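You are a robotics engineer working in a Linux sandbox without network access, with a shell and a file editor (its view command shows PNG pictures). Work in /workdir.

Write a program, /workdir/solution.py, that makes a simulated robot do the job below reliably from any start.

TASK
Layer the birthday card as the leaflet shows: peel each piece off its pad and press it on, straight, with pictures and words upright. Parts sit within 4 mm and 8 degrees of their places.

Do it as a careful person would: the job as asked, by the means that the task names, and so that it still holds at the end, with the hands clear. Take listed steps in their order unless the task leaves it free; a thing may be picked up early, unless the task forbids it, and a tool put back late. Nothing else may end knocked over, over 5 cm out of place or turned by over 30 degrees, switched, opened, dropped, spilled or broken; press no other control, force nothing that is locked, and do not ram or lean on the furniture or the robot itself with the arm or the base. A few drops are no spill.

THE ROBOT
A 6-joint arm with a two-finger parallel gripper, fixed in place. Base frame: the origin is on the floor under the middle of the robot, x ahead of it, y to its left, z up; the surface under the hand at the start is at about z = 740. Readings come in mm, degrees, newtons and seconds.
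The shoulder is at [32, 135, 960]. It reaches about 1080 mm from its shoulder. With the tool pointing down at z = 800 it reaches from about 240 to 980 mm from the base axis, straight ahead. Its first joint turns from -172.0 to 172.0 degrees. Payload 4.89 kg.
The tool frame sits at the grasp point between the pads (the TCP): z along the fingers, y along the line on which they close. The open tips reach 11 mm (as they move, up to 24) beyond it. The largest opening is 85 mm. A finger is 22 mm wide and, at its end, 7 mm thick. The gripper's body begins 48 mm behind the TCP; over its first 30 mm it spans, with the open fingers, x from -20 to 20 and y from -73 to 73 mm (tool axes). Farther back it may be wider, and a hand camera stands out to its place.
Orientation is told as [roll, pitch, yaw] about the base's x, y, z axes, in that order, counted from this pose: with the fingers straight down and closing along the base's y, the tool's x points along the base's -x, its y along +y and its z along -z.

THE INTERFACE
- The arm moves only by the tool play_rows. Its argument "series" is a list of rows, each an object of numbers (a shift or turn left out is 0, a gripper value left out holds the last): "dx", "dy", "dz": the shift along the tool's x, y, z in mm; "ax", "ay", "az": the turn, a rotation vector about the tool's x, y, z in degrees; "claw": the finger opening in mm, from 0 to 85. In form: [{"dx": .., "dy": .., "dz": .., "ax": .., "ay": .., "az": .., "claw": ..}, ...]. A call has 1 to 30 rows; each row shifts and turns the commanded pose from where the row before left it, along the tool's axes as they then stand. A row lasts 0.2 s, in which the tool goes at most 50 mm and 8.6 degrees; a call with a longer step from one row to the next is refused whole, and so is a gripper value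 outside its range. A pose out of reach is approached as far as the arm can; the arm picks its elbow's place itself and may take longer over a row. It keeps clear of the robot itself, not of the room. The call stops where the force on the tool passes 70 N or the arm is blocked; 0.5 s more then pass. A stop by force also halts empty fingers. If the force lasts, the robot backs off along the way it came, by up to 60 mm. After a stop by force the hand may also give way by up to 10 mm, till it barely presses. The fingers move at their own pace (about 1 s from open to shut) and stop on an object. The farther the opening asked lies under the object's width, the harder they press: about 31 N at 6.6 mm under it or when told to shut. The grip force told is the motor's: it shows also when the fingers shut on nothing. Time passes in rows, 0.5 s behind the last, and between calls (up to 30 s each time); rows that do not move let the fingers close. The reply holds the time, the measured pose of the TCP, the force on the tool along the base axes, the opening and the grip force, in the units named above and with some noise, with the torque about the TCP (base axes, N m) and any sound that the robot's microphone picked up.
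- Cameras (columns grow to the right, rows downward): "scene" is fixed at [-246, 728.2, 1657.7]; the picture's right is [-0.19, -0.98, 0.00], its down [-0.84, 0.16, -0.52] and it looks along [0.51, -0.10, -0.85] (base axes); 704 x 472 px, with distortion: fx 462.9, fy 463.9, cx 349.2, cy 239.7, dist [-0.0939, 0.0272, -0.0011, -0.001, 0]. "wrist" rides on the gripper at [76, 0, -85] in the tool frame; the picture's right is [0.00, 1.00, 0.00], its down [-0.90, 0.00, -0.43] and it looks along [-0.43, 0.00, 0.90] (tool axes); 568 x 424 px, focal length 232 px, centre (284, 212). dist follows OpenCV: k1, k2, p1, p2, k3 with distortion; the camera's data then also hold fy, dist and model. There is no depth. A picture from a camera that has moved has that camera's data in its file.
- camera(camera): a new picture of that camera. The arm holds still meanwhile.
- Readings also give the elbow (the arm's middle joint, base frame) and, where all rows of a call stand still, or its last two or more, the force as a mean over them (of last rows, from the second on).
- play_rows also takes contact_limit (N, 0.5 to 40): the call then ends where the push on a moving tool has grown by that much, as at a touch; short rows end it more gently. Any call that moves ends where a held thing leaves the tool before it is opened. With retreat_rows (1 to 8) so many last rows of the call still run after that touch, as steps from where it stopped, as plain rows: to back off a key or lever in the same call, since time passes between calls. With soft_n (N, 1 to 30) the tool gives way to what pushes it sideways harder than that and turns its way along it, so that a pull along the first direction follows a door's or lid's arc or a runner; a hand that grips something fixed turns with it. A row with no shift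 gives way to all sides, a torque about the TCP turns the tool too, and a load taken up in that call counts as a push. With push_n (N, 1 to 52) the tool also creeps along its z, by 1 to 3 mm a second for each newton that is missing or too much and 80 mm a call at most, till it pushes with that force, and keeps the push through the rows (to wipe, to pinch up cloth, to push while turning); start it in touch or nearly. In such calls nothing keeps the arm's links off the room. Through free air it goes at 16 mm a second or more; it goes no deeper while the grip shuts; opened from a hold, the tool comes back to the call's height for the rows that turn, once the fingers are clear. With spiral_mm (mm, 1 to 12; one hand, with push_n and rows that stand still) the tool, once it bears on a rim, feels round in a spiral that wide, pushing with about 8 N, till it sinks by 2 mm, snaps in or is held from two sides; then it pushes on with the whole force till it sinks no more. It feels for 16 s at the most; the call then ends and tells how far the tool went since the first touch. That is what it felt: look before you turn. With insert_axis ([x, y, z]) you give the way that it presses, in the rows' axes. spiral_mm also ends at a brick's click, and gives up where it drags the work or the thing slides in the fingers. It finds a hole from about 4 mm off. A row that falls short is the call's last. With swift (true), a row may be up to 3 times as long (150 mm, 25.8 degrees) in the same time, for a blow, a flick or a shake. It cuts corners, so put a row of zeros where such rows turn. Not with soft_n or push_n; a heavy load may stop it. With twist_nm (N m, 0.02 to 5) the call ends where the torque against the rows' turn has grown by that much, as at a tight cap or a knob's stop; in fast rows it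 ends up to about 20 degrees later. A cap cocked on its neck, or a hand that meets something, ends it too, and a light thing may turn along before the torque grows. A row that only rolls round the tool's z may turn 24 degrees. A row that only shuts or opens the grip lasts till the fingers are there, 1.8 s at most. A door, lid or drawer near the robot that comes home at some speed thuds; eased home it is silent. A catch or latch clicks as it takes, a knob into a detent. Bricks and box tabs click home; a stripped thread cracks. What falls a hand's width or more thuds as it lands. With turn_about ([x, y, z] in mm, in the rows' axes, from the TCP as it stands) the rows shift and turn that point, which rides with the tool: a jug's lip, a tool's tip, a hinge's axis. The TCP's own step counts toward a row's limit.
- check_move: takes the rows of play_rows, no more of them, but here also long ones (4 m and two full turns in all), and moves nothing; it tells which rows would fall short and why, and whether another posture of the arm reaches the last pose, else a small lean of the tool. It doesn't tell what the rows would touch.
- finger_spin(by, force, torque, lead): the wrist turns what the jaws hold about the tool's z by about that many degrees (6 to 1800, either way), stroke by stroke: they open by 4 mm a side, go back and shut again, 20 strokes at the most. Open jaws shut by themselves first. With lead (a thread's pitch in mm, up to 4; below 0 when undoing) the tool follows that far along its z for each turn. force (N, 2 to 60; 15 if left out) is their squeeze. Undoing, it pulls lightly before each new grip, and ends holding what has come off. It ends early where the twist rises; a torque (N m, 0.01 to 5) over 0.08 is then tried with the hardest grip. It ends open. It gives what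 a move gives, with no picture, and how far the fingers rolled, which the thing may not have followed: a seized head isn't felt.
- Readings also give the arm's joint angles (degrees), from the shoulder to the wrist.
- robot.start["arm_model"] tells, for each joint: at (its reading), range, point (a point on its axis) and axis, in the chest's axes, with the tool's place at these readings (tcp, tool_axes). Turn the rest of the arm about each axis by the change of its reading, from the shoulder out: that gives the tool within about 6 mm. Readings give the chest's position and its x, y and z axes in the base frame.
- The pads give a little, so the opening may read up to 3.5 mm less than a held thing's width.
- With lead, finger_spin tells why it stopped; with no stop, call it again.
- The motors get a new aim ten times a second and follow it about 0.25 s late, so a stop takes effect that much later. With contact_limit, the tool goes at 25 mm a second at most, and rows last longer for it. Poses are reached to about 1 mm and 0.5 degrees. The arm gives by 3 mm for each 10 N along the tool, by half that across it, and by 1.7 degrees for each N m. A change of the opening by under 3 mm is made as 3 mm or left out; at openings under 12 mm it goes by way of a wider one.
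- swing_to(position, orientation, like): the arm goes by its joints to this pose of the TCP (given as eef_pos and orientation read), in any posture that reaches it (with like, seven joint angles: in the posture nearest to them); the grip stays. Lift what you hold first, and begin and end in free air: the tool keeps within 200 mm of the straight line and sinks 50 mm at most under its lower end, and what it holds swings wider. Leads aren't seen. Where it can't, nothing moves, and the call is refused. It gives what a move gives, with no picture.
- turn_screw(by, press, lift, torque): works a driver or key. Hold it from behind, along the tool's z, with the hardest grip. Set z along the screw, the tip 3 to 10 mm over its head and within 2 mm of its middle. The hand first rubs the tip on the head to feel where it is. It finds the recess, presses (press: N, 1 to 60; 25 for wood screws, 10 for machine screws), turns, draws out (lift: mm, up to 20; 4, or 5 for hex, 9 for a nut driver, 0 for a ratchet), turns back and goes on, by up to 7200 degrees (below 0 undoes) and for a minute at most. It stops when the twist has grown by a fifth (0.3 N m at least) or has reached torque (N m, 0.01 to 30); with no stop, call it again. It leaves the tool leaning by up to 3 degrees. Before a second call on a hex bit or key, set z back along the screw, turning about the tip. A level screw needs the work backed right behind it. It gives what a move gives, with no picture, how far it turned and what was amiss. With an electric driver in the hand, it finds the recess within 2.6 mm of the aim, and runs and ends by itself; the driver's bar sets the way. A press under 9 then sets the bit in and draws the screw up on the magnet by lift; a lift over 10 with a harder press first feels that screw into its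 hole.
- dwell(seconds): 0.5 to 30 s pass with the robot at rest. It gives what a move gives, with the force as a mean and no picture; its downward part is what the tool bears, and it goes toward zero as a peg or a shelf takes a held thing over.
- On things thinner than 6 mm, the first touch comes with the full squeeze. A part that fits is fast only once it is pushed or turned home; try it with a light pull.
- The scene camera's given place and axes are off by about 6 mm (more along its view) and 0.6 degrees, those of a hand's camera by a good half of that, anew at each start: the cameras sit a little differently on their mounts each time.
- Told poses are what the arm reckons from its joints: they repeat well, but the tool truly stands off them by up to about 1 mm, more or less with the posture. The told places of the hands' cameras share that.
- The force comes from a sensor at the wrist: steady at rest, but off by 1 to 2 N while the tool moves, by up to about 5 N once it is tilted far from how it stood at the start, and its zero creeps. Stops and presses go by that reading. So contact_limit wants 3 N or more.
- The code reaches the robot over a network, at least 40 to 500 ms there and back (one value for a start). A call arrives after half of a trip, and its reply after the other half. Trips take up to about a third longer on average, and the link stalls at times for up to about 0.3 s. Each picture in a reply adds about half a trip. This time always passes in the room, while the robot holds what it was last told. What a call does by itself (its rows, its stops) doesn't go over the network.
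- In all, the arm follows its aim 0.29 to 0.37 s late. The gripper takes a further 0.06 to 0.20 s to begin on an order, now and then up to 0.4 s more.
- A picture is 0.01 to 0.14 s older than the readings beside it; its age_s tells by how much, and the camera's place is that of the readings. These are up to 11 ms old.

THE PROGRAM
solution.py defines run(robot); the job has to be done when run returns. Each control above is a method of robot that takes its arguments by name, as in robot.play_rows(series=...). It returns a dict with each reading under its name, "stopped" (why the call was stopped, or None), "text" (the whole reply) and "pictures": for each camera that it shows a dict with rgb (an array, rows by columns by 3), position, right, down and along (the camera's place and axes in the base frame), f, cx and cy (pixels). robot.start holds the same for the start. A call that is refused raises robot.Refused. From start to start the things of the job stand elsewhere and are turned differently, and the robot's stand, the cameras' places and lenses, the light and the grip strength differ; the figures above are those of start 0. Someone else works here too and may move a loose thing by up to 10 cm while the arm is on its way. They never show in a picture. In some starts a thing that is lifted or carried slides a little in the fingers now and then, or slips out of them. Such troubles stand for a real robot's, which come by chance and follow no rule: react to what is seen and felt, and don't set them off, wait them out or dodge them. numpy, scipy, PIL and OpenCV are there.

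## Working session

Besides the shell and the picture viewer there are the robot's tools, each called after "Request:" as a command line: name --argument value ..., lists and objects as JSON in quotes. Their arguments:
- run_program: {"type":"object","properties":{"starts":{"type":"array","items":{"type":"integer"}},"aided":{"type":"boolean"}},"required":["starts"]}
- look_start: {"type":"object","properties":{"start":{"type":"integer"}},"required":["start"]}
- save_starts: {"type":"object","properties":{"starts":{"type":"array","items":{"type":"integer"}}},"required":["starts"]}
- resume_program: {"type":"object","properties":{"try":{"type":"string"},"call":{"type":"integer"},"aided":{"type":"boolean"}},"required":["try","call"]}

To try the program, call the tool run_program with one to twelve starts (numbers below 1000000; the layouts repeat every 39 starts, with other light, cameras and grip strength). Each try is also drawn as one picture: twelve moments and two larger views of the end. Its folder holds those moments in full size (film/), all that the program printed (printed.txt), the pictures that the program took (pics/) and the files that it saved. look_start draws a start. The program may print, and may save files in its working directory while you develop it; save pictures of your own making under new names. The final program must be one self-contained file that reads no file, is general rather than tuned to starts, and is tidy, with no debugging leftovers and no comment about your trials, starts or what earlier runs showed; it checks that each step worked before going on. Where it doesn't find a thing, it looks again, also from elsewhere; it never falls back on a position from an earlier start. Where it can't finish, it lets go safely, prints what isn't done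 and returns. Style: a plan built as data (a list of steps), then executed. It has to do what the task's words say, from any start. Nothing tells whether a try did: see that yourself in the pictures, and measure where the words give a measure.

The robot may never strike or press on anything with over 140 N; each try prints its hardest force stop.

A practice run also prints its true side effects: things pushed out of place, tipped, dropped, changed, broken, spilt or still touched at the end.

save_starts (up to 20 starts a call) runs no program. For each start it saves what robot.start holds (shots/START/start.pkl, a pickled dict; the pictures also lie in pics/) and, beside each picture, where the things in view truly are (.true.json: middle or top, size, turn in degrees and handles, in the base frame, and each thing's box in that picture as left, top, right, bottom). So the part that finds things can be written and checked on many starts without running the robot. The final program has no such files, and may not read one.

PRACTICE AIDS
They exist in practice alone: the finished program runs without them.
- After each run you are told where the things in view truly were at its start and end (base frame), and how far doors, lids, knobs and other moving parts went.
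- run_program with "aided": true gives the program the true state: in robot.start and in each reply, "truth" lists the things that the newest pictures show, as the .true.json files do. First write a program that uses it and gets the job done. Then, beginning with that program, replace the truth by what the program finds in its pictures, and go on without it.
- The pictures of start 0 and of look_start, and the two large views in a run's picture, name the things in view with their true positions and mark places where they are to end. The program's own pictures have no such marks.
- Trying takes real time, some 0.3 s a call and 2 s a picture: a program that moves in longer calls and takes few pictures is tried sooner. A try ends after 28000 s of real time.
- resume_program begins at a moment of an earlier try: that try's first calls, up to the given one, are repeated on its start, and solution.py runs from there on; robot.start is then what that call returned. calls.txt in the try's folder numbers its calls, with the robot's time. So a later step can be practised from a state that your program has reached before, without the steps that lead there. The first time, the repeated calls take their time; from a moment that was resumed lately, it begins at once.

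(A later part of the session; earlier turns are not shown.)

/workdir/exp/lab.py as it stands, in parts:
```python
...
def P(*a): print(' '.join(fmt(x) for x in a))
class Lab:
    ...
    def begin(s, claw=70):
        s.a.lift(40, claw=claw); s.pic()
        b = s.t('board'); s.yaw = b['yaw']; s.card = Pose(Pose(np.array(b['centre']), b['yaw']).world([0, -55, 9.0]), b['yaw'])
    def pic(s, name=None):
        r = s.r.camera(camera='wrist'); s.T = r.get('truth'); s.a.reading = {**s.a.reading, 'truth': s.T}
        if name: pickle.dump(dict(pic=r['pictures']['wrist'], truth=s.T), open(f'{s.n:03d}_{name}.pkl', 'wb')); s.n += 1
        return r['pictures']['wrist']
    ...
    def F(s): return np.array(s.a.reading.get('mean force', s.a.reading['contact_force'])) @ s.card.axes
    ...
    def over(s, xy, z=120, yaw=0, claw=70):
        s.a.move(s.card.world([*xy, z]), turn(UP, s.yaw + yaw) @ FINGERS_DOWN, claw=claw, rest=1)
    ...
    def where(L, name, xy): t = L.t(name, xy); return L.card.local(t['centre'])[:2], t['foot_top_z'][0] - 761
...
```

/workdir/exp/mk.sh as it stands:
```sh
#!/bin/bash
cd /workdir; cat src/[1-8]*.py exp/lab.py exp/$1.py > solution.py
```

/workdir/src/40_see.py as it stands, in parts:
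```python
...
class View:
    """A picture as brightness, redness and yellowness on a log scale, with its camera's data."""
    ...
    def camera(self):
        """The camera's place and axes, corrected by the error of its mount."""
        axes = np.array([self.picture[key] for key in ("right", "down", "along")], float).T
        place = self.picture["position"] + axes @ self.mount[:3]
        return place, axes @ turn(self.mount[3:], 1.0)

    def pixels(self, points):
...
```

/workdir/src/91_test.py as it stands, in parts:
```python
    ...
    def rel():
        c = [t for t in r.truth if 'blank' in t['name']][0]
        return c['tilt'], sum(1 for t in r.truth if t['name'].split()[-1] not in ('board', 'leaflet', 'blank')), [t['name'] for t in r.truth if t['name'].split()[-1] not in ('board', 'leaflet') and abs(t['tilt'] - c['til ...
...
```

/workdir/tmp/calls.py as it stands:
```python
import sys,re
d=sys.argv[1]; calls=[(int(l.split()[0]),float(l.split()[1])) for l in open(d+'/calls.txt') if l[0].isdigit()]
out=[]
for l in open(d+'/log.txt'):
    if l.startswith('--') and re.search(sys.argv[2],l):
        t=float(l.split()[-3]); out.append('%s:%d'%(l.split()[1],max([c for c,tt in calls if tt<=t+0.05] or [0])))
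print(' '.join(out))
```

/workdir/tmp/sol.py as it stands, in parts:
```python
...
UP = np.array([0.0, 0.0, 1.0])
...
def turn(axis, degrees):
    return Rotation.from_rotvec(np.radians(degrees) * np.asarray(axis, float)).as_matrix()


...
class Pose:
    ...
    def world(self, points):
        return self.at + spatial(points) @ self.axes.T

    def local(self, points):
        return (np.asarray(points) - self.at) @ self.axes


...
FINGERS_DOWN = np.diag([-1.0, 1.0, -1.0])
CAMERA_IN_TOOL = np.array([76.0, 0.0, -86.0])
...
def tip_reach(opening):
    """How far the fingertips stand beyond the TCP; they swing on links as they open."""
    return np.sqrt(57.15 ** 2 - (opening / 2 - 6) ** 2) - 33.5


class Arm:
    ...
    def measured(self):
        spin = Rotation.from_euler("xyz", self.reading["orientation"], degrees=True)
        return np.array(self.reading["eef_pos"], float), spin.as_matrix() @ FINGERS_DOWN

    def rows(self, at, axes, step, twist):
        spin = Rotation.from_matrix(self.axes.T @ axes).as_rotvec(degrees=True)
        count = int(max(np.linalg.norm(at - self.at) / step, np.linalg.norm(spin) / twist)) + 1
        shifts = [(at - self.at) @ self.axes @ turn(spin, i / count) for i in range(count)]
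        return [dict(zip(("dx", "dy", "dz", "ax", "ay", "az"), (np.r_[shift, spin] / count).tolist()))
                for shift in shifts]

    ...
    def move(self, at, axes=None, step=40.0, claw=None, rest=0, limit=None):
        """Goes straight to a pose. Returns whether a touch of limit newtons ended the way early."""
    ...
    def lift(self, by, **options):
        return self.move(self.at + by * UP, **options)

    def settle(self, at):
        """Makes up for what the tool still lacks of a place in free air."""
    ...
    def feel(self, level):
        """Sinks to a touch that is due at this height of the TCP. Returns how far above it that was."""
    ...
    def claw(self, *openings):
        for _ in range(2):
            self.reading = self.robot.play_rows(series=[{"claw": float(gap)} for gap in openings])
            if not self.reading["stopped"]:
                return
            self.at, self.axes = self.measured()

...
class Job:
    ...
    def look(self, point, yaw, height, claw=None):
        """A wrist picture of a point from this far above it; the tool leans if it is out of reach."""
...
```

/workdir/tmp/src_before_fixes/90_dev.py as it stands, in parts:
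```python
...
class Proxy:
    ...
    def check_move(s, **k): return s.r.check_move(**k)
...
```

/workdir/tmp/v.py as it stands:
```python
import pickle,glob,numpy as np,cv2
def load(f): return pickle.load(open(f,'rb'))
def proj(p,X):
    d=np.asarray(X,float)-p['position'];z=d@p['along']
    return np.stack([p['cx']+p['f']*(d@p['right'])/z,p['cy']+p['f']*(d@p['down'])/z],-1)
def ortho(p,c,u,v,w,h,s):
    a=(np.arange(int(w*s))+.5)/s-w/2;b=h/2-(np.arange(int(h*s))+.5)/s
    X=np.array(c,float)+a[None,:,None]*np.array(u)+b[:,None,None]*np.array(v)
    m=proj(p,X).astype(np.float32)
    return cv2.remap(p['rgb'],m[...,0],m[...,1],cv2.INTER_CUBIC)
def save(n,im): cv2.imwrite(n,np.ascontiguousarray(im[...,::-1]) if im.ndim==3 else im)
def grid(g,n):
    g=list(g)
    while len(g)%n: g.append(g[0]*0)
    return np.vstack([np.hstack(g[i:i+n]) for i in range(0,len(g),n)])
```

Request:
run_program --starts '[2,3,6,8,9,11]' --aided true

```text
start 2: the program ran to its end; ended at 634 s after 390 calls; force stops 0; side effects: none; picture: runs/060_start2/film.png
truly, at the start (base frame, mm): floral mat middle [110.0, 753.0, 766.0], turned -45.0 degrees; dandelion tile middle [180.0, 824.0, 766.0], turned -45.0 degrees; floral mat middle [52.0, 811.0, 766.0], turned -45.0 degrees; dandelion tile middle [122.0, 882.0, 766.0], turned -45.0 degrees; floral mat middle [-6.0, 869.0, 766.0], turned -45.0 degrees; dandelion tile middle [64.0, 940.0, 766.0], turned -45.0 degrees; mug topper middle [484.0, 520.0, 766.0], turned -45.0 degrees; purple butterfly topper middle [428.0, 576.0, 766.0], turned -45.0 degrees; yellow butterfly topper middle [541.0, 463.0, 766.0], turned -45.0 degrees; champagne foil strip middle [293.0, 795.0, 766.0], turned -45.0 degrees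; sentiment strip middle [400.0, 689.0, 766.0], turned -45.0 degrees; paper rose middle [357.0, 506.0, 769.0], turned -45.0 degrees; paper rose middle [400.0, 463.0, 769.0], turned -45.0 degrees; resin bow middle [456.0, 407.0, 768.0], turned -45.0 degrees
truly, at the end (base frame, mm): floral mat middle [291.0, 609.0, 763.0], turned -45.0 degrees; dandelion tile middle [291.0, 609.0, 767.0], turned -45.0 degrees; floral mat middle [252.0, 648.0, 763.0], turned -45.0 degrees; dandelion tile middle [252.0, 648.0, 767.0], turned -45.0 degrees; floral mat middle [212.0, 688.0, 763.0], turned -45.0 degrees; dandelion tile middle [211.0, 689.0, 767.0], turned -45.0 degrees; mug topper middle [252.0, 649.0, 771.0], turned -45.0 degrees; purple butterfly topper middle [208.0, 684.0, 771.0], turned -45.0 degrees; yellow butterfly topper middle [287.0, 605.0, 771.0], turned -46.0 degrees; champagne foil strip middle [215.0, 612.0, 763.0], turned -45.0 degrees; sentiment strip middle [215.0, 611.0, 767.0], turned -45.0 degrees; paper rose middle [163.0, 662.0, 765.0], turned -45.0 degrees; paper rose middle [265.0, 559.0, 765.0], turned -46.0 degrees; resin bow middle [281.0, 679.0, 765.0], turned -45.0 degrees; penciled card blank middle [244.0, 640.0, 760.0], turned -45.0 degrees; card making board middle [283.0, 679.0, 752.0], turned -45.0 degrees
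The card is finished.
end END worst [2.2 1.0] card tilt 0 []

start 3: the program ran to its end; ended at 637 s after 404 calls; force stops 0; side effects: none; picture: runs/060_start3/film.png
truly, at the start (base frame, mm): floral mat middle [110.0, 753.0, 766.0], turned -45.0 degrees; dandelion tile middle [180.0, 824.0, 766.0], turned -45.0 degrees; floral mat middle [52.0, 811.0, 766.0], turned -45.0 degrees; dandelion tile middle [122.0, 882.0, 766.0], turned -45.0 degrees; floral mat middle [-6.0, 869.0, 766.0], turned -45.0 degrees; dandelion tile middle [64.0, 940.0, 766.0], turned -45.0 degrees; mug topper middle [484.0, 520.0, 766.0], turned -45.0 degrees; purple butterfly topper middle [428.0, 576.0, 766.0], turned -45.0 degrees; yellow butterfly topper middle [541.0, 463.0, 766.0], turned -45.0 degrees; champagne foil strip middle [293.0, 795.0, 766.0], turned -45.0 degrees; sentiment strip middle [400.0, 689.0, 766.0], turned -45.0 degrees; paper rose middle [357.0, 506.0, 769.0], turned -45.0 degrees; paper rose middle [400.0, 463.0, 769.0], turned -45.0 degrees; resin bow middle [456.0, 407.0, 768.0], turned -45.0 degrees
truly, at the end (base frame, mm): floral mat middle [293.0, 610.0, 763.0], turned -45.0 degrees; dandelion tile middle [292.0, 610.0, 767.0], turned -46.0 degrees; floral mat middle [253.0, 650.0, 763.0], turned -45.0 degrees; dandelion tile middle [253.0, 649.0, 767.0], turned -45.0 degrees; floral mat middle [212.0, 689.0, 763.0], turned -45.0 degrees; dandelion tile middle [212.0, 689.0, 767.0], turned -45.0 degrees; mug topper middle [253.0, 650.0, 771.0], turned -46.0 degrees; purple butterfly topper middle [209.0, 685.0, 771.0], turned -45.0 degrees; yellow butterfly topper middle [289.0, 606.0, 771.0], turned -44.0 degrees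; champagne foil strip middle [216.0, 612.0, 763.0], turned -45.0 degrees; sentiment strip middle [215.0, 612.0, 767.0], turned -45.0 degrees; paper rose middle [163.0, 664.0, 765.0], turned -46.0 degrees; paper rose middle [267.0, 560.0, 765.0], turned -45.0 degrees; resin bow middle [280.0, 678.0, 765.0], turned -45.0 degrees; penciled card blank middle [244.0, 640.0, 760.0], turned -45.0 degrees; card making board middle [283.0, 679.0, 752.0], turned -45.0 degrees
press_11 MOVED 1.8 0.58
The card is finished.
end END worst [1.8 1.0] card tilt 0 []

start 6: the program ran to its end; ended at 987 s after 593 calls; force stops 0; side effects: none; picture: runs/060_start6/film.png
truly, at the start (base frame, mm): floral mat middle [180.0, 753.0, 766.0], turned -45.0 degrees; dandelion tile middle [251.0, 824.0, 766.0], turned -45.0 degrees; floral mat middle [122.0, 811.0, 766.0], turned -45.0 degrees; dandelion tile middle [193.0, 882.0, 766.0], turned -45.0 degrees; floral mat middle [64.0, 869.0, 766.0], turned -45.0 degrees; dandelion tile middle [135.0, 940.0, 766.0], turned -45.0 degrees; mug topper middle [555.0, 520.0, 766.0], turned -45.0 degrees; purple butterfly topper middle [499.0, 576.0, 766.0], turned -45.0 degrees; yellow butterfly topper middle [612.0, 463.0, 766.0], turned -45.0 degrees; champagne foil strip middle [364.0, 795.0, 766.0], turned -45.0 degrees; sentiment strip middle [470.0, 689.0, 766.0], turned -45.0 degrees; paper rose middle [428.0, 506.0, 769.0], turned -45.0 degrees; paper rose middle [470.0, 463.0, 769.0], turned -45.0 degrees; resin bow middle [527.0, 407.0, 768.0], turned -45.0 degrees; penciled card blank middle [315.0, 640.0, 760.0], turned -45.0 degrees; card making board middle [354.0, 679.0, 752.0], turned -45.0 degrees
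truly, at the end (base frame, mm): floral mat middle [363.0, 609.0, 763.0], turned -45.0 degrees; dandelion tile middle [362.0, 608.0, 767.0], turned -45.0 degrees; floral mat middle [323.0, 648.0, 763.0], turned -45.0 degrees; dandelion tile middle [324.0, 647.0, 767.0], turned -45.0 degrees; floral mat middle [284.0, 687.0, 763.0], turned -45.0 degrees; dandelion tile middle [284.0, 688.0, 767.0], turned -45.0 degrees; mug topper middle [323.0, 648.0, 771.0], turned -46.0 degrees; purple butterfly topper middle [279.0, 683.0, 771.0], turned -45.0 degrees; yellow butterfly topper middle [359.0, 604.0, 771.0], turned -45.0 degrees; champagne foil strip middle [286.0, 610.0, 763.0], turned -45.0 degrees; sentiment strip middle [286.0, 610.0, 767.0], turned -45.0 degrees; paper rose middle [371.0, 572.0, 766.0], turned -71.0 degrees; paper rose middle [470.0, 463.0, 769.0], turned -45.0 degrees; resin bow middle [352.0, 676.0, 765.0], turned -45.0 degrees; penciled card blank middle [315.0, 640.0, 760.0], turned -45.0 degrees; card making board middle [354.0, 679.0, 752.0], turned -45.0 degrees
carry failed on the rose for (-73, -41): it slipped out of the fingers
locate failed on the rose for (-73, -41): it is nowhere to be seen
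locate failed on the rose for (-73, -41): it is nowhere to be seen
locate failed on the rose for (-73, -41): it is nowhere to be seen
locate failed on the rose for (-73, -41): it is nowhere to be seen
locate failed on the rose for (-73, -41): it is nowhere to be seen
Not done: the rose for (-73, -41); the rose for (73, -41)
end END worst [163.9 26.0] card tilt 0 [[the rose for (-73, -41) 163.9 26.0 163 -3.0] [the rose for (73, -41) 35.7 26.0 163 -3.0]]

start 8: the program ran to its end; ended at 635 s after 404 calls; force stops 0; side effects: none; picture: runs/060_start8/film.png
truly, at the start (base frame, mm): floral mat middle [74.0, 788.0, 766.0], turned -45.0 degrees; dandelion tile middle [145.0, 859.0, 766.0], turned -45.0 degrees; floral mat middle [16.0, 846.0, 766.0], turned -45.0 degrees; dandelion tile middle [87.0, 917.0, 766.0], turned -45.0 degrees; floral mat middle [-42.0, 904.0, 766.0], turned -45.0 degrees; dandelion tile middle [29.0, 975.0, 766.0], turned -45.0 degrees; mug topper middle [449.0, 555.0, 766.0], turned -45.0 degrees; purple butterfly topper middle [392.0, 612.0, 766.0], turned -45.0 degrees; yellow butterfly topper middle [506.0, 499.0, 766.0], turned -45.0 degrees; champagne foil strip middle [258.0, 831.0, 766.0], turned -45.0 degrees; sentiment strip middle [364.0, 725.0, 766.0], turned -45.0 degrees; paper rose middle [322.0, 541.0, 769.0], turned -45.0 degrees; paper rose middle [364.0, 499.0, 769.0], turned -45.0 degrees; resin bow middle [421.0, 442.0, 768.0], turned -45.0 degrees; penciled card blank middle [209.0, 675.0, 760.0], turned -45.0 degrees; card making board middle [247.0, 714.0, 752.0], turned -45.0 degrees
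truly, at the end (base frame, mm): floral mat middle [257.0, 644.0, 763.0], turned -45.0 degrees; dandelion tile middle [256.0, 644.0, 767.0], turned -45.0 degrees; floral mat middle [217.0, 684.0, 763.0], turned -45.0 degrees; dandelion tile middle [216.0, 684.0, 767.0], turned -45.0 degrees; floral mat middle [177.0, 724.0, 763.0], turned -45.0 degrees; dandelion tile middle [176.0, 723.0, 767.0], turned -45.0 degrees; mug topper middle [216.0, 684.0, 771.0], turned -46.0 degrees; purple butterfly topper middle [172.0, 720.0, 771.0], turned -45.0 degrees; yellow butterfly topper middle [252.0, 639.0, 771.0], turned -45.0 degrees; champagne foil strip middle [179.0, 647.0, 763.0], turned -45.0 degrees; sentiment strip middle [179.0, 646.0, 767.0], turned -45.0 degrees; paper rose middle [127.0, 699.0, 765.0], turned -45.0 degrees; paper rose middle [230.0, 594.0, 765.0], turned -45.0 degrees; resin bow middle [245.0, 714.0, 765.0], turned -45.0 degrees; penciled card blank middle [208.0, 676.0, 760.0], turned -45.0 degrees; card making board middle [247.0, 714.0, 752.0], turned -45.0 degrees
The card is finished.
end END worst [1.7 1.0] card tilt 0 []

start 9: the program ran to its end; ended at 683 s after 412 calls; force stops 0; side effects: none; picture: runs/060_start9/film.png
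truly, at the start (base frame, mm): floral mat middle [560.0, 455.0, 766.0], turned -90.0 degrees; dandelion tile middle [660.0, 455.0, 766.0], turned -90.0 degrees; floral mat middle [560.0, 537.0, 766.0], turned -90.0 degrees; dandelion tile middle [660.0, 537.0, 766.0], turned -90.0 degrees; floral mat middle [560.0, 619.0, 766.0], turned -90.0 degrees; dandelion tile middle [660.0, 619.0, 766.0], turned -90.0 degrees; mug topper middle [660.0, 25.0, 766.0], turned -90.0 degrees; purple butterfly topper middle [660.0, 105.0, 766.0], turned -90.0 degrees; yellow butterfly topper middle [660.0, -55.0, 766.0], turned -90.0 degrees; champagne foil strip middle [720.0, 355.0, 766.0], turned -90.0 degrees; sentiment strip middle [720.0, 205.0, 766.0], turned -90.0 degrees; paper rose middle [560.0, 105.0, 769.0], turned -90.0 degrees; paper rose middle [560.0, 45.0, 769.0], turned -90.0 degrees; resin bow middle [560.0, -35.0, 768.0], turned -90.0 degrees
truly, at the end (base frame, mm): floral mat middle [589.0, 225.0, 763.0], turned -89.0 degrees; dandelion tile middle [589.0, 226.0, 767.0], turned -89.0 degrees; floral mat middle [588.0, 278.0, 763.0], turned -90.0 degrees; dandelion tile middle [589.0, 280.0, 767.0], turned -89.0 degrees; floral mat middle [588.0, 336.0, 763.0], turned -89.0 degrees; dandelion tile middle [588.0, 336.0, 767.0], turned -90.0 degrees; mug topper middle [589.0, 280.0, 771.0], turned -91.0 degrees; purple butterfly topper middle [583.0, 336.0, 771.0], turned -89.0 degrees; yellow butterfly topper middle [583.0, 225.0, 771.0], turned -90.0 degrees; champagne foil strip middle [535.0, 280.0, 763.0], turned -90.0 degrees; sentiment strip middle [535.0, 280.0, 767.0], turned -90.0 degrees; paper rose middle [535.0, 354.0, 765.0], turned -90.0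 degrees; paper rose middle [536.0, 208.0, 765.0], turned -91.0 degrees; resin bow middle [626.0, 281.0, 765.0], turned -90.0 degrees; penciled card blank middle [575.0, 280.0, 760.0], turned -90.0 degrees; card making board middle [630.0, 280.0, 752.0], turned -90.0 degrees
press_13 MOVED 7.0 0.53
The card is finished.
end END worst [2.8 1.0] card tilt 0 []

start 11: the program ran to its end; ended at 593 s after 420 calls; force stops 0; side effects: none; picture: runs/060_start11/film.png
truly, at the start (base frame, mm): floral mat middle [145.0, 788.0, 766.0], turned -45.0 degrees; dandelion tile middle [216.0, 859.0, 766.0], turned -45.0 degrees; floral mat middle [87.0, 846.0, 766.0], turned -45.0 degrees; dandelion tile middle [158.0, 917.0, 766.0], turned -45.0 degrees; floral mat middle [29.0, 904.0, 766.0], turned -45.0 degrees; dandelion tile middle [100.0, 975.0, 766.0], turned -45.0 degrees; mug topper middle [519.0, 555.0, 766.0], turned -45.0 degrees; purple butterfly topper middle [463.0, 612.0, 766.0], turned -45.0 degrees; yellow butterfly topper middle [576.0, 499.0, 766.0], turned -45.0 degrees; champagne foil strip middle [329.0, 831.0, 766.0], turned -45.0 degrees; sentiment strip middle [435.0, 725.0, 766.0], turned -45.0 degrees; paper rose middle [392.0, 541.0, 769.0], turned -45.0 degrees; paper rose middle [435.0, 499.0, 769.0], turned -45.0 degrees; resin bow middle [491.0, 442.0, 768.0], turned -45.0 degrees; penciled card blank middle [279.0, 675.0, 760.0], turned -45.0 degrees
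truly, at the end (base frame, mm): floral mat middle [328.0, 645.0, 763.0], turned -45.0 degrees; dandelion tile middle [326.0, 645.0, 767.0], turned -45.0 degrees; floral mat middle [287.0, 684.0, 763.0], turned -45.0 degrees; dandelion tile middle [287.0, 685.0, 767.0], turned -45.0 degrees; floral mat middle [247.0, 725.0, 763.0], turned -45.0 degrees; dandelion tile middle [248.0, 725.0, 767.0], turned -45.0 degrees; mug topper middle [287.0, 684.0, 771.0], turned -46.0 degrees; purple butterfly topper middle [244.0, 720.0, 771.0], turned -45.0 degrees; yellow butterfly topper middle [323.0, 641.0, 771.0], turned -45.0 degrees; champagne foil strip middle [251.0, 646.0, 763.0], turned -45.0 degrees; sentiment strip middle [250.0, 647.0, 767.0], turned -45.0 degrees; paper rose middle [199.0, 699.0, 765.0], turned -45.0 degrees; paper rose middle [301.0, 596.0, 765.0], turned -45.0 degrees; resin bow middle [316.0, 714.0, 765.0], turned -45.0 degrees; penciled card blank middle [279.0, 676.0, 760.0], turned -45.0 degrees; card making board middle [318.0, 714.0, 752.0], turned -45.0 degrees
The card is finished.
end END worst [1.4 1.0] card tilt 0 []
```

```bash
cd /workdir; awk '/locate_12/{f=1} f' runs/060_start6/log.txt | cut -c1-220 | head -40; ls runs/060_start6/*_12.pkl | head -20; grep -n "left the tool" runs/060_start6/calls.txt | cut -c1-300; cat tmp/s1.py; grep -h "^pressed" runs/060_*/log.txt | awk '{print $4}' | sort -n | head -8 | xargs
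```

```text
-- locate_12 the rose for (-73, -41) 640.4 cpu 37.1
locate pic 69 0.82 vs place [247.4 25.6 3.0] 0.00 vs truth [-0.23 -0.65 -0.64] 0.03 tilt 0
-- peel_12 the rose for (-73, -41) 644.6 cpu 37.1
hold [0.00 [0.00 0.00 18.5] 19.5 31.5] tilt 0.00
grip 19.6 17.9 [0.32 0.30 -0.09]
-- carry_12 the rose for (-73, -41) 656.8 cpu 37.1
stop stopped in row 5: the held thing left the tool; the commande [356.2 564.3 809.2]
fail it slipped out of the fingers
-- locate_12 the rose for (-73, -41) 660.0 cpu 37.1
locate pic 70 0.32 vs place [95.7 -23.8 0.00] -0.23 vs truth [-65.0 -56.5 -0.64] 25.8 tilt 163
locate pic 72 0.23 vs place [122.1 0.72 8.0] -0.18 vs truth [-38.5 -33.0 7.4] 25.8 tilt 163
sight rose [[0.31 [-108.2 141.8] 0.00] [0.30 [173.4 83.2] 0.00] [0.31 [173.4 83.2] 0.00]]
locate pic 76 0.23 vs place [22.8 186.3 3.0] 0.00 vs truth [-137.8 152.6 2.4] 26.0 tilt 163
locate pic 77 0.22 vs place [245.4 126.7 3.0] 0.00 vs truth [-62.3 99.9 -0.64] -0.02 tilt 0
locate pic 78 0.21 vs place [248.4 126.7 3.0] 0.00 vs truth [-59.3 99.9 -0.64] -0.02 tilt 0
sight rose [[0.20 [-171.4 -27.5] 0.00] [0.21 [-3.0 2.7] 0.00] [0.31 [171.1 -16.8] 0.00] [0.33 [178.6 -16.7] 0.00] [0.19 [-342.5 75.8] 0.00] [0.26 [-103.3 143.9] 0.00] [0.29 [93.3 24.3] 0.00] [0.23 [175.4 85.5] 0.00]]
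locate pic 87 0.20 vs place [249.1 24.3 3.0] 0.00 vs truth [-58.7 -2.4 -0.64] -0.02 tilt 0
locate pic 88 0.27 vs place [248.6 29.2 3.0] 0.00 vs truth [-59.2 2.5 -0.64] -0.02 tilt 0
fail it is nowhere to be seen
-- locate_12 the rose for (-73, -41) 725.3 cpu 39.5
locate pic 89 0.23 vs place [122.1 0.69 8.0] -0.18 vs truth [-38.5 -33.0 7.4] 25.8 tilt 163
locate pic 91 0.23 vs place [122.2 1.1 8.0] -0.11 vs truth [-38.5 -33.0 7.4] 25.8 tilt 163
sight rose [[0.30 [-108.1 142.3] 0.00] [0.30 [173.2 83.6] 0.00] [0.31 [173.3 83.8] 0.00]]
locate pic 95 0.22 vs place [248.3 127.3 3.0] 0.00 vs truth [-59.5 100.0 -0.64] -0.09 tilt 0
locate pic 96 0.23 vs place [22.9 187.3 3.0] 0.00 vs truth [-137.8 153.1 2.4] 25.9 tilt 163
sight rose [[0.21 [-171.1 -27.3] 0.00] [0.22 [-1.1 5.6] 0.00] [0.31 [172.6 -16.5] 0.00] [0.31 [178.7 -16.7] 0.00] [0.18 [-184.2 90.6] 0.00] [0.27 [-48.8 143.9] 0.00] [0.24 [174.3 86.1] 0.00] [0.25 [332.1 86.6] 0.00]]
locate pic 105 0.25 vs place [249.2 29.8 3.0] 0.00 vs truth [-58.6 2.5 -0.64] -0.09 tilt 0
locate pic 106 0.26 vs place [248.6 29.0 3.0] 0.00 vs truth [-59.2 1.6 -0.64] -0.09 tilt 0
fail it is nowhere to be seen
-- locate_12 the rose for (-73, -41) 788.6 cpu 42.0
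locate pic 107 0.22 vs place [122.2 1.1 8.0] -0.11 vs truth [-38.5 -33.1 7.4] 25.8 tilt 163
locate pic 109 0.22 vs place [122.0 1.1 8.0] -0.21 vs truth [-38.5 -33.0 7.4] 25.8 tilt 163
sight rose [[0.31 [-107.9 142.7] 0.00] [0.31 [169.5 -14.4] 0.00] [0.30 [177.3 83.9] 0.00]]
locate pic 113 0.23 vs place [23.1 187.2 3.0] 0.00 vs truth [-137.4 153.0 2.4] 26.0 tilt 163
locate pic 114 0.22 vs place [244.5 29.1 3.0] 0.00 vs truth [-63.2 2.0 -0.64] 0.01 tilt 0
locate pic 115 0.23 vs place [252.3 126.9 3.0] 0.00 vs truth [-55.3 99.9 -0.64] 0.01 tilt 0
sight rose [[0.18 [-188.9 -27.3] 0.00] [0.20 [-3.0 3.6] 0.00] [0.32 [172.0 -16.8] 0.00] [0.31 [178.3 -16.4] 0.00] [0.18 [-173.1 76.9] 0.00] [0.26 [-103.3 144.1] 0.00] [0.25 [170.2 86.1] 0.00] [0.23 [175.5 85.8] 0.00]]
locate pic 124 0.26 vs place [248.5 29.2 3.0] 0.00 vs truth [-59.2 2.1 -0.64] 0.01 tilt 0
locate pic 125 0.20 vs place [248.8 25.6 3.0] 0.00 vs truth [-58.9 -1.4 -0.64] 0.01 tilt 0
fail it is nowhere to be seen
runs/060_start6/069_locate_12.pkl
runs/060_start6/070_locate_12.pkl
runs/060_start6/071_locate_12.pkl
runs/060_start6/072_locate_12.pkl
runs/060_start6/073_locate_12.pkl
runs/060_start6/074_locate_12.pkl
runs/060_start6/075_locate_12.pkl
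runs/060_start6/076_locate_12.pkl
runs/060_start6/077_locate_12.pkl
runs/060_start6/078_locate_12.pkl
runs/060_start6/079_locate_12.pkl
runs/060_start6/080_locate_12.pkl
runs/060_start6/081_locate_12.pkl
runs/060_start6/082_locate_12.pkl
runs/060_start6/083_locate_12.pkl
runs/060_start6/084_locate_12.pkl
runs/060_start6/085_locate_12.pkl
runs/060_start6/086_locate_12.pkl
runs/060_start6/087_locate_12.pkl
runs/060_start6/088_locate_12.pkl
import sys; sys.path.insert(0,'tmp')
from v import *
g=[]
for f in sys.argv[2:]:
    d=load(sorted(glob.glob(f))[0]); g.append(cv2.resize(d['pic']['rgb'],(480,358),interpolation=cv2.INTER_AREA))
save('tmp/a.png',grid(g,int(sys.argv[1])))
0.48 0.49 0.49 0.50 0.51 0.51 0.51 0.52
```

```bash
cd /workdir && for d in runs/024_* runs/042_* runs/060_*; do [ -f $d/log.txt ] && awk -v d=$d '/^--/{s=$2} /^grip/{g=$3} /^stop.*left the tool/{print d, s, "grip", g, $NF, $(NF-1), $(NF-2)}' $d/log.txt; done; sed -n 1,5p runs/060_start6/calls.txt | cut -c1-300
```

```text
runs/024_start31 carry_1 grip 16.9 805.2] 329.2 [587.4
runs/042_start2 carry_2 grip 18.2 805.1] 792.6 [83.9
runs/042_start2 carry_11 grip 17.4 909.8] 704.2 [305.9
runs/042_start3 peel_13 grip 0.40 799.0] 556.6 [283.7
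runs/042_start3 confirm_10 grip 20.3 787.1] 687.8 [216.2
runs/042_start31 carry_11 grip 17.2 807.5] 219.2 [607.6
runs/042_start31 confirm_13 grip 17.1 932.1] 386.4 [588.7
runs/042_start4 carry_0 grip 17.3 805.1] 696.6 [251.8
runs/042_start4 lower_0 grip 17.0 786.4] 619.4 [372.8
runs/042_start4 carry_5 grip 16.8 807.0] 784.0 [224.5
runs/042_start4 confirm_13 grip 17.3 787.9] 688.5 [283.0
runs/042_start6 carry_11 grip 5.9 807.7] 580.4 [418.4
runs/060_start6 carry_12 grip 17.9 809.2] 564.3 [356.2
1 0.2 s camera
2 4.1 s play_rows
3 4.4 s camera
4 9.3 s play_rows
5 9.6 s camera
```

```bash
cd /workdir && cat tmp/v.py; python3 - <<'EOF'
import sys; sys.path.insert(0,'tmp')
from v import *; from sol import *
g=[]
for n in ('070','072','075'):
    d=load(glob.glob(f'runs/060_start6/{n}_*.pkl')[0]); g.append(d['pic']['rgb'])
d=load(glob.glob(f'runs/060_start6/072_*.pkl')[0]); v=View(d['pic'],True); v.mount=d['mount']
t=[t for t in d['truth'] if 'rose' in t['name'] and t['tilt']>90][0]; print(t)
p=v.pixels(np.array(t['centre'],float)).astype(int)
g.append(cv2.resize(d['pic']['rgb'][p[1]-30:p[1]+30,p[0]-40:p[0]+40],(568,424),interpolation=cv2.INTER_CUBIC))
save('tmp/a.png',grid(g,2))
EOF
```

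```text
import pickle,glob,numpy as np,cv2
def load(f): return pickle.load(open(f,'rb'))
def proj(p,X):
    d=np.asarray(X,float)-p['position'];z=d@p['along']
    return np.stack([p['cx']+p['f']*(d@p['right'])/z,p['cy']+p['f']*(d@p['down'])/z],-1)
def ortho(p,c,u,v,w,h,s):
    a=(np.arange(int(w*s))+.5)/s-w/2;b=h/2-(np.arange(int(h*s))+.5)/s
    X=np.array(c,float)+a[None,:,None]*np.array(u)+b[:,None,None]*np.array(v)
    m=proj(p,X).astype(np.float32)
    return cv2.remap(p['rgb'],m[...,0],m[...,1],cv2.INTER_CUBIC)
def save(n,im): cv2.imwrite(n,np.ascontiguousarray(im[...,::-1]) if im.ndim==3 else im)
def grid(g,n):
    g=list(g)
    while len(g)%n: g.append(g[0]*0)
    return np.vstack([np.hstack(g[i:i+n]) for i in range(0,len(g),n)])
{'name': 'paper rose', 'centre': [371.0, 572.0, 766.0], 'size': [20.0, 20.0, 9.0], 'yaw': -71.0, 'tilt': 163, 'foot_top_z': [758.0, 774.0]}
```

View /workdir/tmp/a.png

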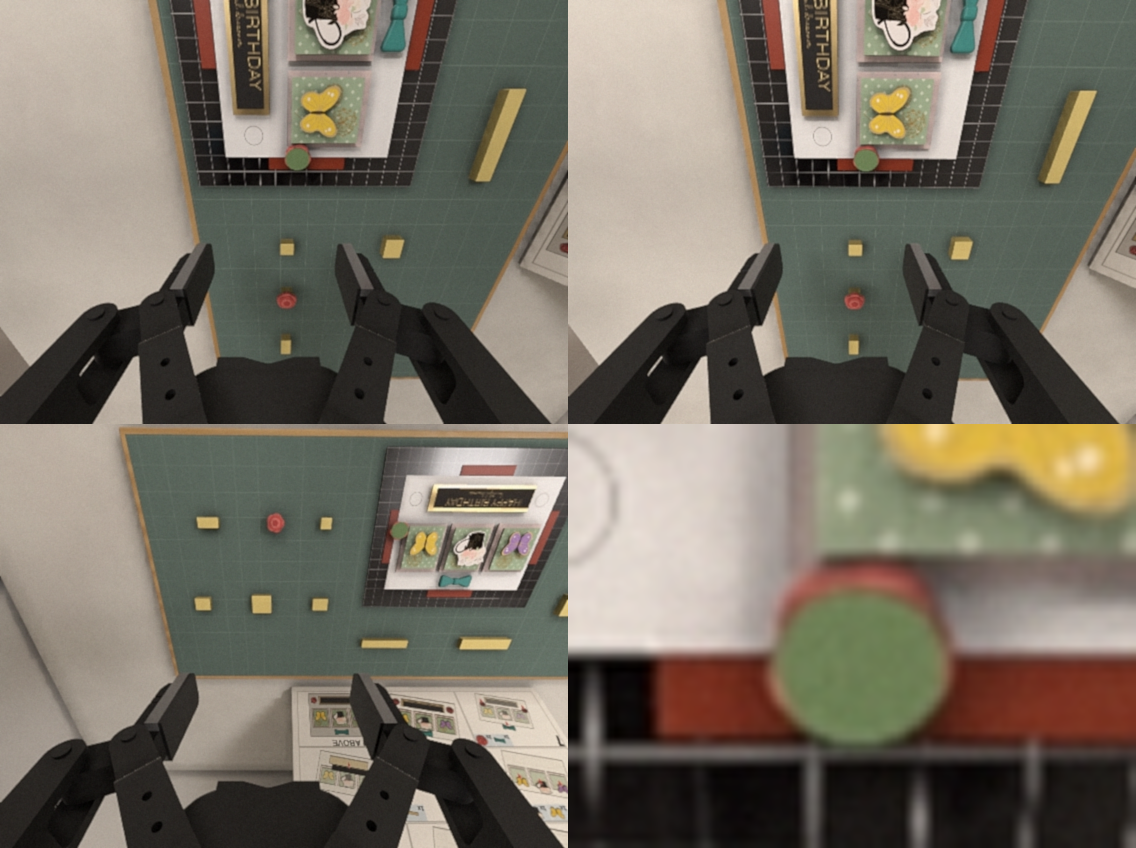

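```bash
cd /workdir; python3 - <<'EOF'
import sys; sys.path.insert(0,'tmp')
from v import *; from sol import *
g=[];n={0:0,1:0}
for f in sorted(glob.glob('runs/042_start2/*_11.pkl'))+sorted(glob.glob('runs/042_start31/*_11.pkl')):
    d=load(f)
    if d['pic']['rgb'].shape[0]!=424: continue
    v=View(d['pic'],True); v.mount=d['mount']
    T=[t for t in d['truth'] if 'bow' in t['name']]
    if not T: continue
    t=T[0]; p=v.pixels(np.array(t['centre'],float)).astype(int); dist=np.linalg.norm(v.camera()[0]-t['centre'])
    if dist>200 or min(p)<45 or p[1]>380: continue
    k=int(t['tilt']>90)
    if n[k]>=6: continue
    n[k]+=1
    print(f[5:],t['tilt'],t['foot_top_z'],int(dist))
    im=cv2.resize(d['pic']['rgb'][p[1]-42:p[1]+42,p[0]-42:p[0]+42],(300,300),interpolation=cv2.INTER_CUBIC)
    g.append(cv2.putText(im,str(t['tilt']),(5,20),0,.6,(255,0,0),2))
save('tmp/a.png',grid(g,4))
EOF
python3 tmp/calls.py runs/060_start6 'locate_12|carry_12|locate_11' | head -5
```

```text
042_start2/066_locate_11.pkl 0 [764.0, 772.0] 174
042_start2/067_carry_11.pkl 0 [786.0, 793.0] 131
042_start2/068_carry_11.pkl 0 [808.0, 816.0] 130
042_start2/069_carry_11.pkl 0 [1032.0, 1039.0] 133
042_start2/070_carry_11.pkl 0 [886.0, 894.0] 132
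042_start2/071_carry_11.pkl 0 [784.0, 791.0] 133
042_start2/084_locate_11.pkl 162 [754.0, 766.0] 199
042_start2/085_locate_11.pkl 162 [754.0, 766.0] 176
042_start2/086_carry_11.pkl 162 [782.0, 794.0] 132
042_start2/087_release_11.pkl 180 [761.0, 768.0] 153
042_start2/088_release_11.pkl 180 [761.0, 768.0] 158
042_start2/091_locate_11.pkl 180 [761.0, 768.0] 174
locate_11:320 locate_12:349 carry_12:359 locate_12:361 locate_12:407 locate_12:452 locate_12:499 locate_12:546
```

View /workdir/tmp/a.png

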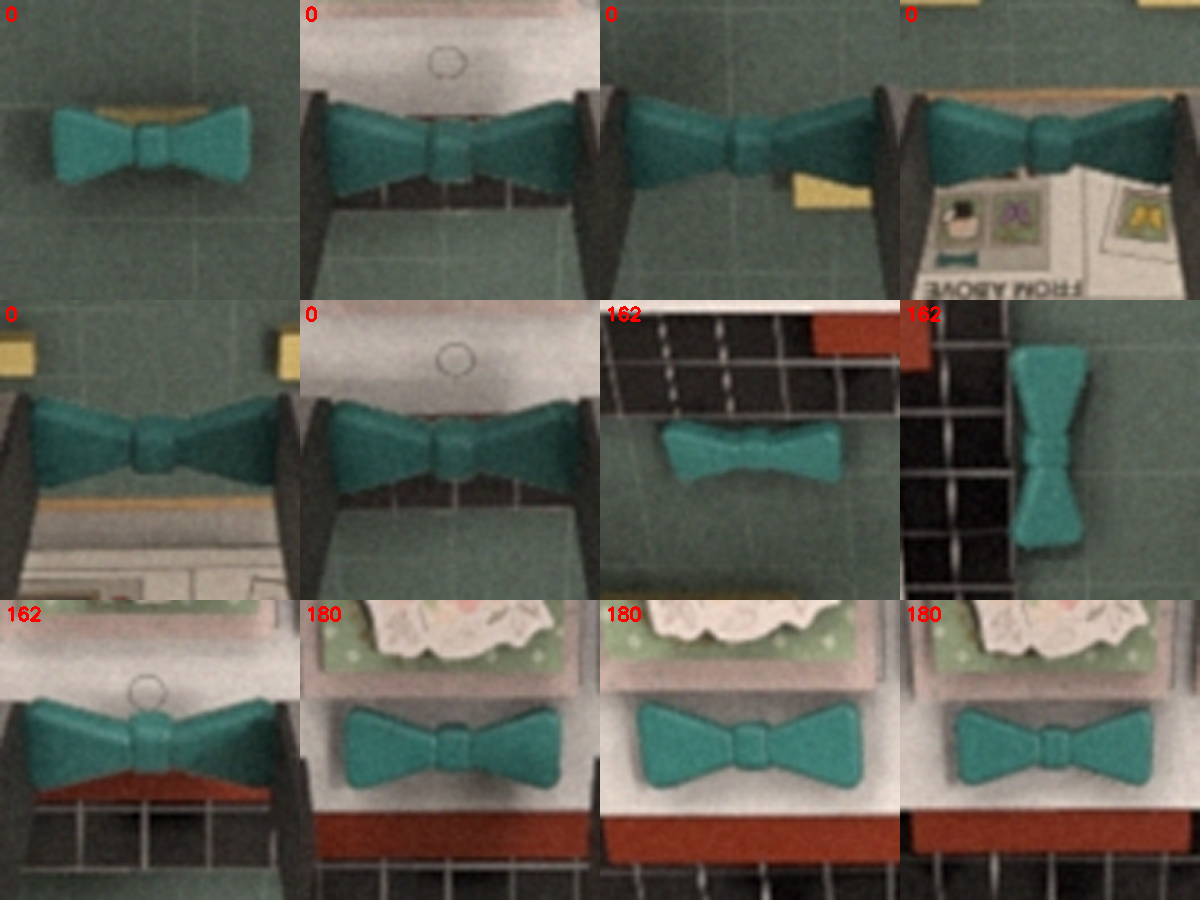

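```bash
cd /workdir && cat > exp/e21.py <<'EOF'
def run(robot):
    L = Lab(robot); a = L.a; L.begin()
    st = lambda tag, xy: P(tag, L.rel('rose', xy), L.t('rose', xy)['centre'][2] - 761, L.card.local(a.measured()[0]), L.F(), a.reading['opening'], a.reading['grasp_force'])
    L.look((88, -8)); p, z = L.where('rose', (88, -8)); R = turn(UP, L.yaw + 180) @ FINGERS_DOWN; W = lambda p, z: L.card.world([*p, z + tip_reach(19.5)])
    a.move(W(p, 100), turn(UP, L.yaw + 90) @ FINGERS_DOWN)
    q = p + [6, 0]
    a.move(W(q, 24), R, claw=30, rest=2); a.move(W(q, 2), step=3, rest=1); a.settle(W(q, 2)); a.claw(22.5, 14); st('grip', p)
    a.lift(22, step=5); pad = np.array([175, -15.]); a.move(W(pad + [6, 0], 24), step=20, rest=1); a.move(W(pad + [6, 0], 10), step=4, rest=1); a.feel(W(pad, 5)[2]); st('down', pad)
    a.claw(26); a.lift(25, step=5, rest=5); st('parked', pad); L.pic('parked')
    p = L.where('rose', pad)[0]
    def pose(c, lean, off=(-5, 5)):
        A = R @ turn([0, 1, 0], -lean); tip = L.card.world(c) - A[:, 0] * off[0] + A[:, 2] * off[1]
        return tip - A[:, 2] * tip_reach(19.5), A
    at, A = pose([*p, 10], 42); P('cam', L.card.local(at + A @ CAMERA_IN_TOOL))
    a.move(at + 30 * UP, A, claw=30, rest=2); L.pic('lean'); P(a.move(at, step=3, limit=8)); a.settle(at); L.pic('at'); robot.camera(camera='scene'); a.claw(22.5, 14); st('grip2', pad)
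    a.lift(60, step=8)
    at, A = pose([330, 35, 5], -75)
    P(robot.check_move(series=a.rows(at + 50 * UP, A, 2000, 360))[:300])
    a.move(at + 50 * UP, A, rest=2); st('turned', (330, 35)); P(a.reading['joint angles']); L.pic('turned')
    P(a.move(at - 3 * UP, step=2, limit=8)); st('low', (330, 35)); robot.camera(camera='scene'); L.pic('low')
    a.claw(30); st('open', (330, 35)); a.lift(50, step=8, rest=3); st('up', (330, 35)); L.pic('up')
    L.over((330, 35), 150, 180); L.pic('end'); st('end', (330, 35))
EOF
exp/mk.sh e21
```

```text
(no output)
```

Request:
resume_program --try "060_start6" --call 361 --aided true

```text
start 6: the program crashed; ended at 709 s after 27 calls; force stops 0; side effects: bc rose0 is still touched; picture: runs/061_start6/film.png
truly, at the start (base frame, mm): floral mat middle [180.0, 753.0, 766.0], turned -45.0 degrees; dandelion tile middle [251.0, 824.0, 766.0], turned -45.0 degrees; floral mat middle [122.0, 811.0, 766.0], turned -45.0 degrees; dandelion tile middle [193.0, 882.0, 766.0], turned -45.0 degrees; floral mat middle [64.0, 869.0, 766.0], turned -45.0 degrees; dandelion tile middle [135.0, 940.0, 766.0], turned -45.0 degrees; mug topper middle [555.0, 520.0, 766.0], turned -45.0 degrees; purple butterfly topper middle [499.0, 576.0, 766.0], turned -45.0 degrees; yellow butterfly topper middle [612.0, 463.0, 766.0], turned -45.0 degrees; champagne foil strip middle [364.0, 795.0, 766.0], turned -45.0 degrees; sentiment strip middle [470.0, 689.0, 766.0], turned -45.0 degrees; paper rose middle [428.0, 506.0, 769.0], turned -45.0 degrees; paper rose middle [470.0, 463.0, 769.0], turned -45.0 degrees; resin bow middle [527.0, 407.0, 768.0], turned -45.0 degrees; penciled card blank middle [315.0, 640.0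, 760.0], turned -45.0 degrees; card making board middle [354.0, 679.0, 752.0], turned -45.0 degrees
truly, at the end (base frame, mm): floral mat middle [363.0, 609.0, 763.0], turned -45.0 degrees; dandelion tile middle [362.0, 608.0, 767.0], turned -45.0 degrees; floral mat middle [323.0, 648.0, 763.0], turned -45.0 degrees; dandelion tile middle [324.0, 647.0, 767.0], turned -45.0 degrees; floral mat middle [284.0, 687.0, 763.0], turned -45.0 degrees; dandelion tile middle [284.0, 688.0, 767.0], turned -45.0 degrees; mug topper middle [323.0, 648.0, 771.0], turned -46.0 degrees; purple butterfly topper middle [279.0, 683.0, 771.0], turned -45.0 degrees; yellow butterfly topper middle [359.0, 604.0, 771.0], turned -45.0 degrees; champagne foil strip middle [286.0, 610.0, 763.0], turned -45.0 degrees; sentiment strip middle [286.0, 610.0, 767.0], turned -45.0 degrees; paper rose middle [428.0, 507.0, 828.0], turned -71.0 degrees; paper rose middle [470.0, 463.0, 769.0], turned -45.0 degrees; resin bow middle [352.0, 676.0, 765.0], turned -45.0 degrees; penciled card blank middle [315.0, 640.0, 760.0], turned -45.0 degrees; card making board middle [354.0, 679.0, 752.0], turned -45.0 degrees
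grip rose(88 -9 z-2 y-26 t163) 5.0 [93.6 -8.9 26.0] [0.18 -0.02 0.82] 19.6 20.8
down rose(175 -15 z1 y-26 t163) 8.0 [180.8 -14.8 29.1] [0.00 -0.99 1.1] 19.6 20.7
parked rose(174 -14 z3 y-26 t180) 7.0 [181.0 -14.7 54.1] [0.15 -0.26 -0.50] 26.5 0.00
cam [304.1 -14.3 33.5]
False
grip2 rose(174 -14 z3 y-26 t180) 8.0 [189.9 -14.3 20.2] [1.5 -0.31 -3.7] 19.6 20.8
Traceback (most recent call last):
  File "solution.py", line 1317, in run
    P(robot.check_move(series=a.rows(at + 50 * UP, A, 2000, 360))[:300])
      ~~~~~~~~~~~~~~~~~~~~~~~~~~~~~~~~~~~~~~~~~~~~~~~~~~~~~~~~~~~^^^^^^
KeyError: slice(None, 300, None)
```

```bash
cd /workdir && sed -i 's/P(robot.check_move(series=a.rows(at + 50 \* UP, A, 2000, 360))\[:300\])/P(str(robot.check_move(series=a.rows(at + 50 * UP, A, 2000, 360)).get("would fall short"))[:300])/' exp/e21.py && exp/mk.sh e21
```

```text
(no output)
```

Request:
resume_program --try "060_start6" --call 361 --aided true

```text
start 6: the program ran to its end; ended at 729 s after 37 calls; force stops 0; side effects: none; picture: runs/062_start6/film.png
truly, at the start (base frame, mm): floral mat middle [180.0, 753.0, 766.0], turned -45.0 degrees; dandelion tile middle [251.0, 824.0, 766.0], turned -45.0 degrees; floral mat middle [122.0, 811.0, 766.0], turned -45.0 degrees; dandelion tile middle [193.0, 882.0, 766.0], turned -45.0 degrees; floral mat middle [64.0, 869.0, 766.0], turned -45.0 degrees; dandelion tile middle [135.0, 940.0, 766.0], turned -45.0 degrees; mug topper middle [555.0, 520.0, 766.0], turned -45.0 degrees; purple butterfly topper middle [499.0, 576.0, 766.0], turned -45.0 degrees; yellow butterfly topper middle [612.0, 463.0, 766.0], turned -45.0 degrees; champagne foil strip middle [364.0, 795.0, 766.0], turned -45.0 degrees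; sentiment strip middle [470.0, 689.0, 766.0], turned -45.0 degrees; paper rose middle [428.0, 506.0, 769.0], turned -45.0 degrees; paper rose middle [470.0, 463.0, 769.0], turned -45.0 degrees; resin bow middle [527.0, 407.0, 768.0], turned -45.0 degrees; penciled card blank middle [315.0, 640.0, 760.0], turned -45.0 degrees; card making board middle [354.0, 679.0, 752.0], turned -45.0 degrees
truly, at the end (base frame, mm): floral mat middle [363.0, 609.0, 763.0], turned -45.0 degrees; dandelion tile middle [362.0, 608.0, 767.0], turned -45.0 degrees; floral mat middle [323.0, 648.0, 763.0], turned -45.0 degrees; dandelion tile middle [324.0, 648.0, 767.0], turned -45.0 degrees; floral mat middle [284.0, 687.0, 763.0], turned -45.0 degrees; dandelion tile middle [284.0, 688.0, 767.0], turned -45.0 degrees; mug topper middle [323.0, 648.0, 771.0], turned -46.0 degrees; purple butterfly topper middle [279.0, 683.0, 771.0], turned -45.0 degrees; yellow butterfly topper middle [359.0, 604.0, 771.0], turned -45.0 degrees; champagne foil strip middle [286.0, 610.0, 763.0], turned -45.0 degrees; sentiment strip middle [286.0, 610.0, 767.0], turned -45.0 degrees; paper rose middle [570.0, 437.0, 759.0], turned 167.0 degrees; paper rose middle [470.0, 463.0, 769.0], turned -45.0 degrees; resin bow middle [352.0, 676.0, 765.0], turned -45.0 degrees; penciled card blank middle [315.0, 640.0, 760.0], turned -45.0 degrees; card making board middle [354.0, 679.0, 752.0], turned -45.0 degrees
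grip rose(88 -9 z-2 y-25 t163) 5.0 [93.2 -8.9 25.4] [0.51 -0.34 0.55] 19.6 20.9
down rose(176 -15 z1 y-25 t163) 8.0 [181.1 -15.1 28.8] [0.21 0.21 1.5] 19.6 20.9
parked rose(175 -15 z3 y-25 t180) 7.0 [181.2 -15.1 53.7] [0.23 -0.26 -0.59] 26.0 0.10
cam [304.8 -15.0 33.5]
False
grip2 rose(175 -15 z3 y-25 t180) 8.0 [191.1 -14.9 20.5] [1.4 -0.66 -2.9] 19.6 20.8
None
turned rose(333 34 z43 y-135 t63) 56.0 [313.5 34.6 65.0] [3.1 -0.76 -0.76] 19.6 20.7
[50.0 52.2 0.00 88.0 122.2 164.1 -71.4]
True
low rose(332 35 z-1 y-134 t64) 13.0 [313.6 34.7 22.0] [3.2 -1.3 0.70] 19.6 20.8
open rose(324 37 z-6 y-148 t0) -2.0 [313.4 34.8 22.5] [3.1 -1.2 1.0] 30.4 0.10
up rose(324 37 z-6 y-148 t0) -2.0 [313.2 34.6 72.1] [2.9 -1.1 -1.9] 30.4 0.00
end rose(324 37 z-6 y-148 t0) -2.0 [329.7 34.2 149.8] [0.21 -0.49 0.20] 70.4 0.00
```

```bash
cd /workdir; ls runs/062_start6/pics runs/062_start6/film | head -50; python3 - <<'EOF'
import sys; sys.path.insert(0,'tmp')
from v import *
g=[cv2.imread(f)[...,::-1] for f in sorted(glob.glob('runs/062_start6/pics/*scene.png'))[-2:]]
g=[cv2.resize(i[60:340,240:615],(568,424),interpolation=cv2.INTER_CUBIC) for i in g]
g+=[load(glob.glob(f'runs/062_start6/*_{n}.pkl')[0])['pic']['rgb'] for n in ('at','low')]
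save('tmp/a.png',grid(g,2))
EOF
```

```text
runs/062_start6/film:
00_659s.png
01_659s.png
02_694s.png
03_694s.png
04_694s.png
05_703s.png
06_703s.png
07_719s.png
08_719s.png
09_719s.png
10_729s.png
11_729s.png

runs/062_start6/pics:
411_wrist.json
411_wrist.png
413_wrist.json
413_wrist.png
428_wrist.json
428_wrist.png
430_wrist.json
430_wrist.png
433_wrist.json
433_wrist.png
434_scene.json
434_scene.png
439_wrist.json
439_wrist.png
441_scene.json
441_scene.png
442_wrist.json
442_wrist.png
445_wrist.json
445_wrist.png
447_wrist.json
447_wrist.png
```

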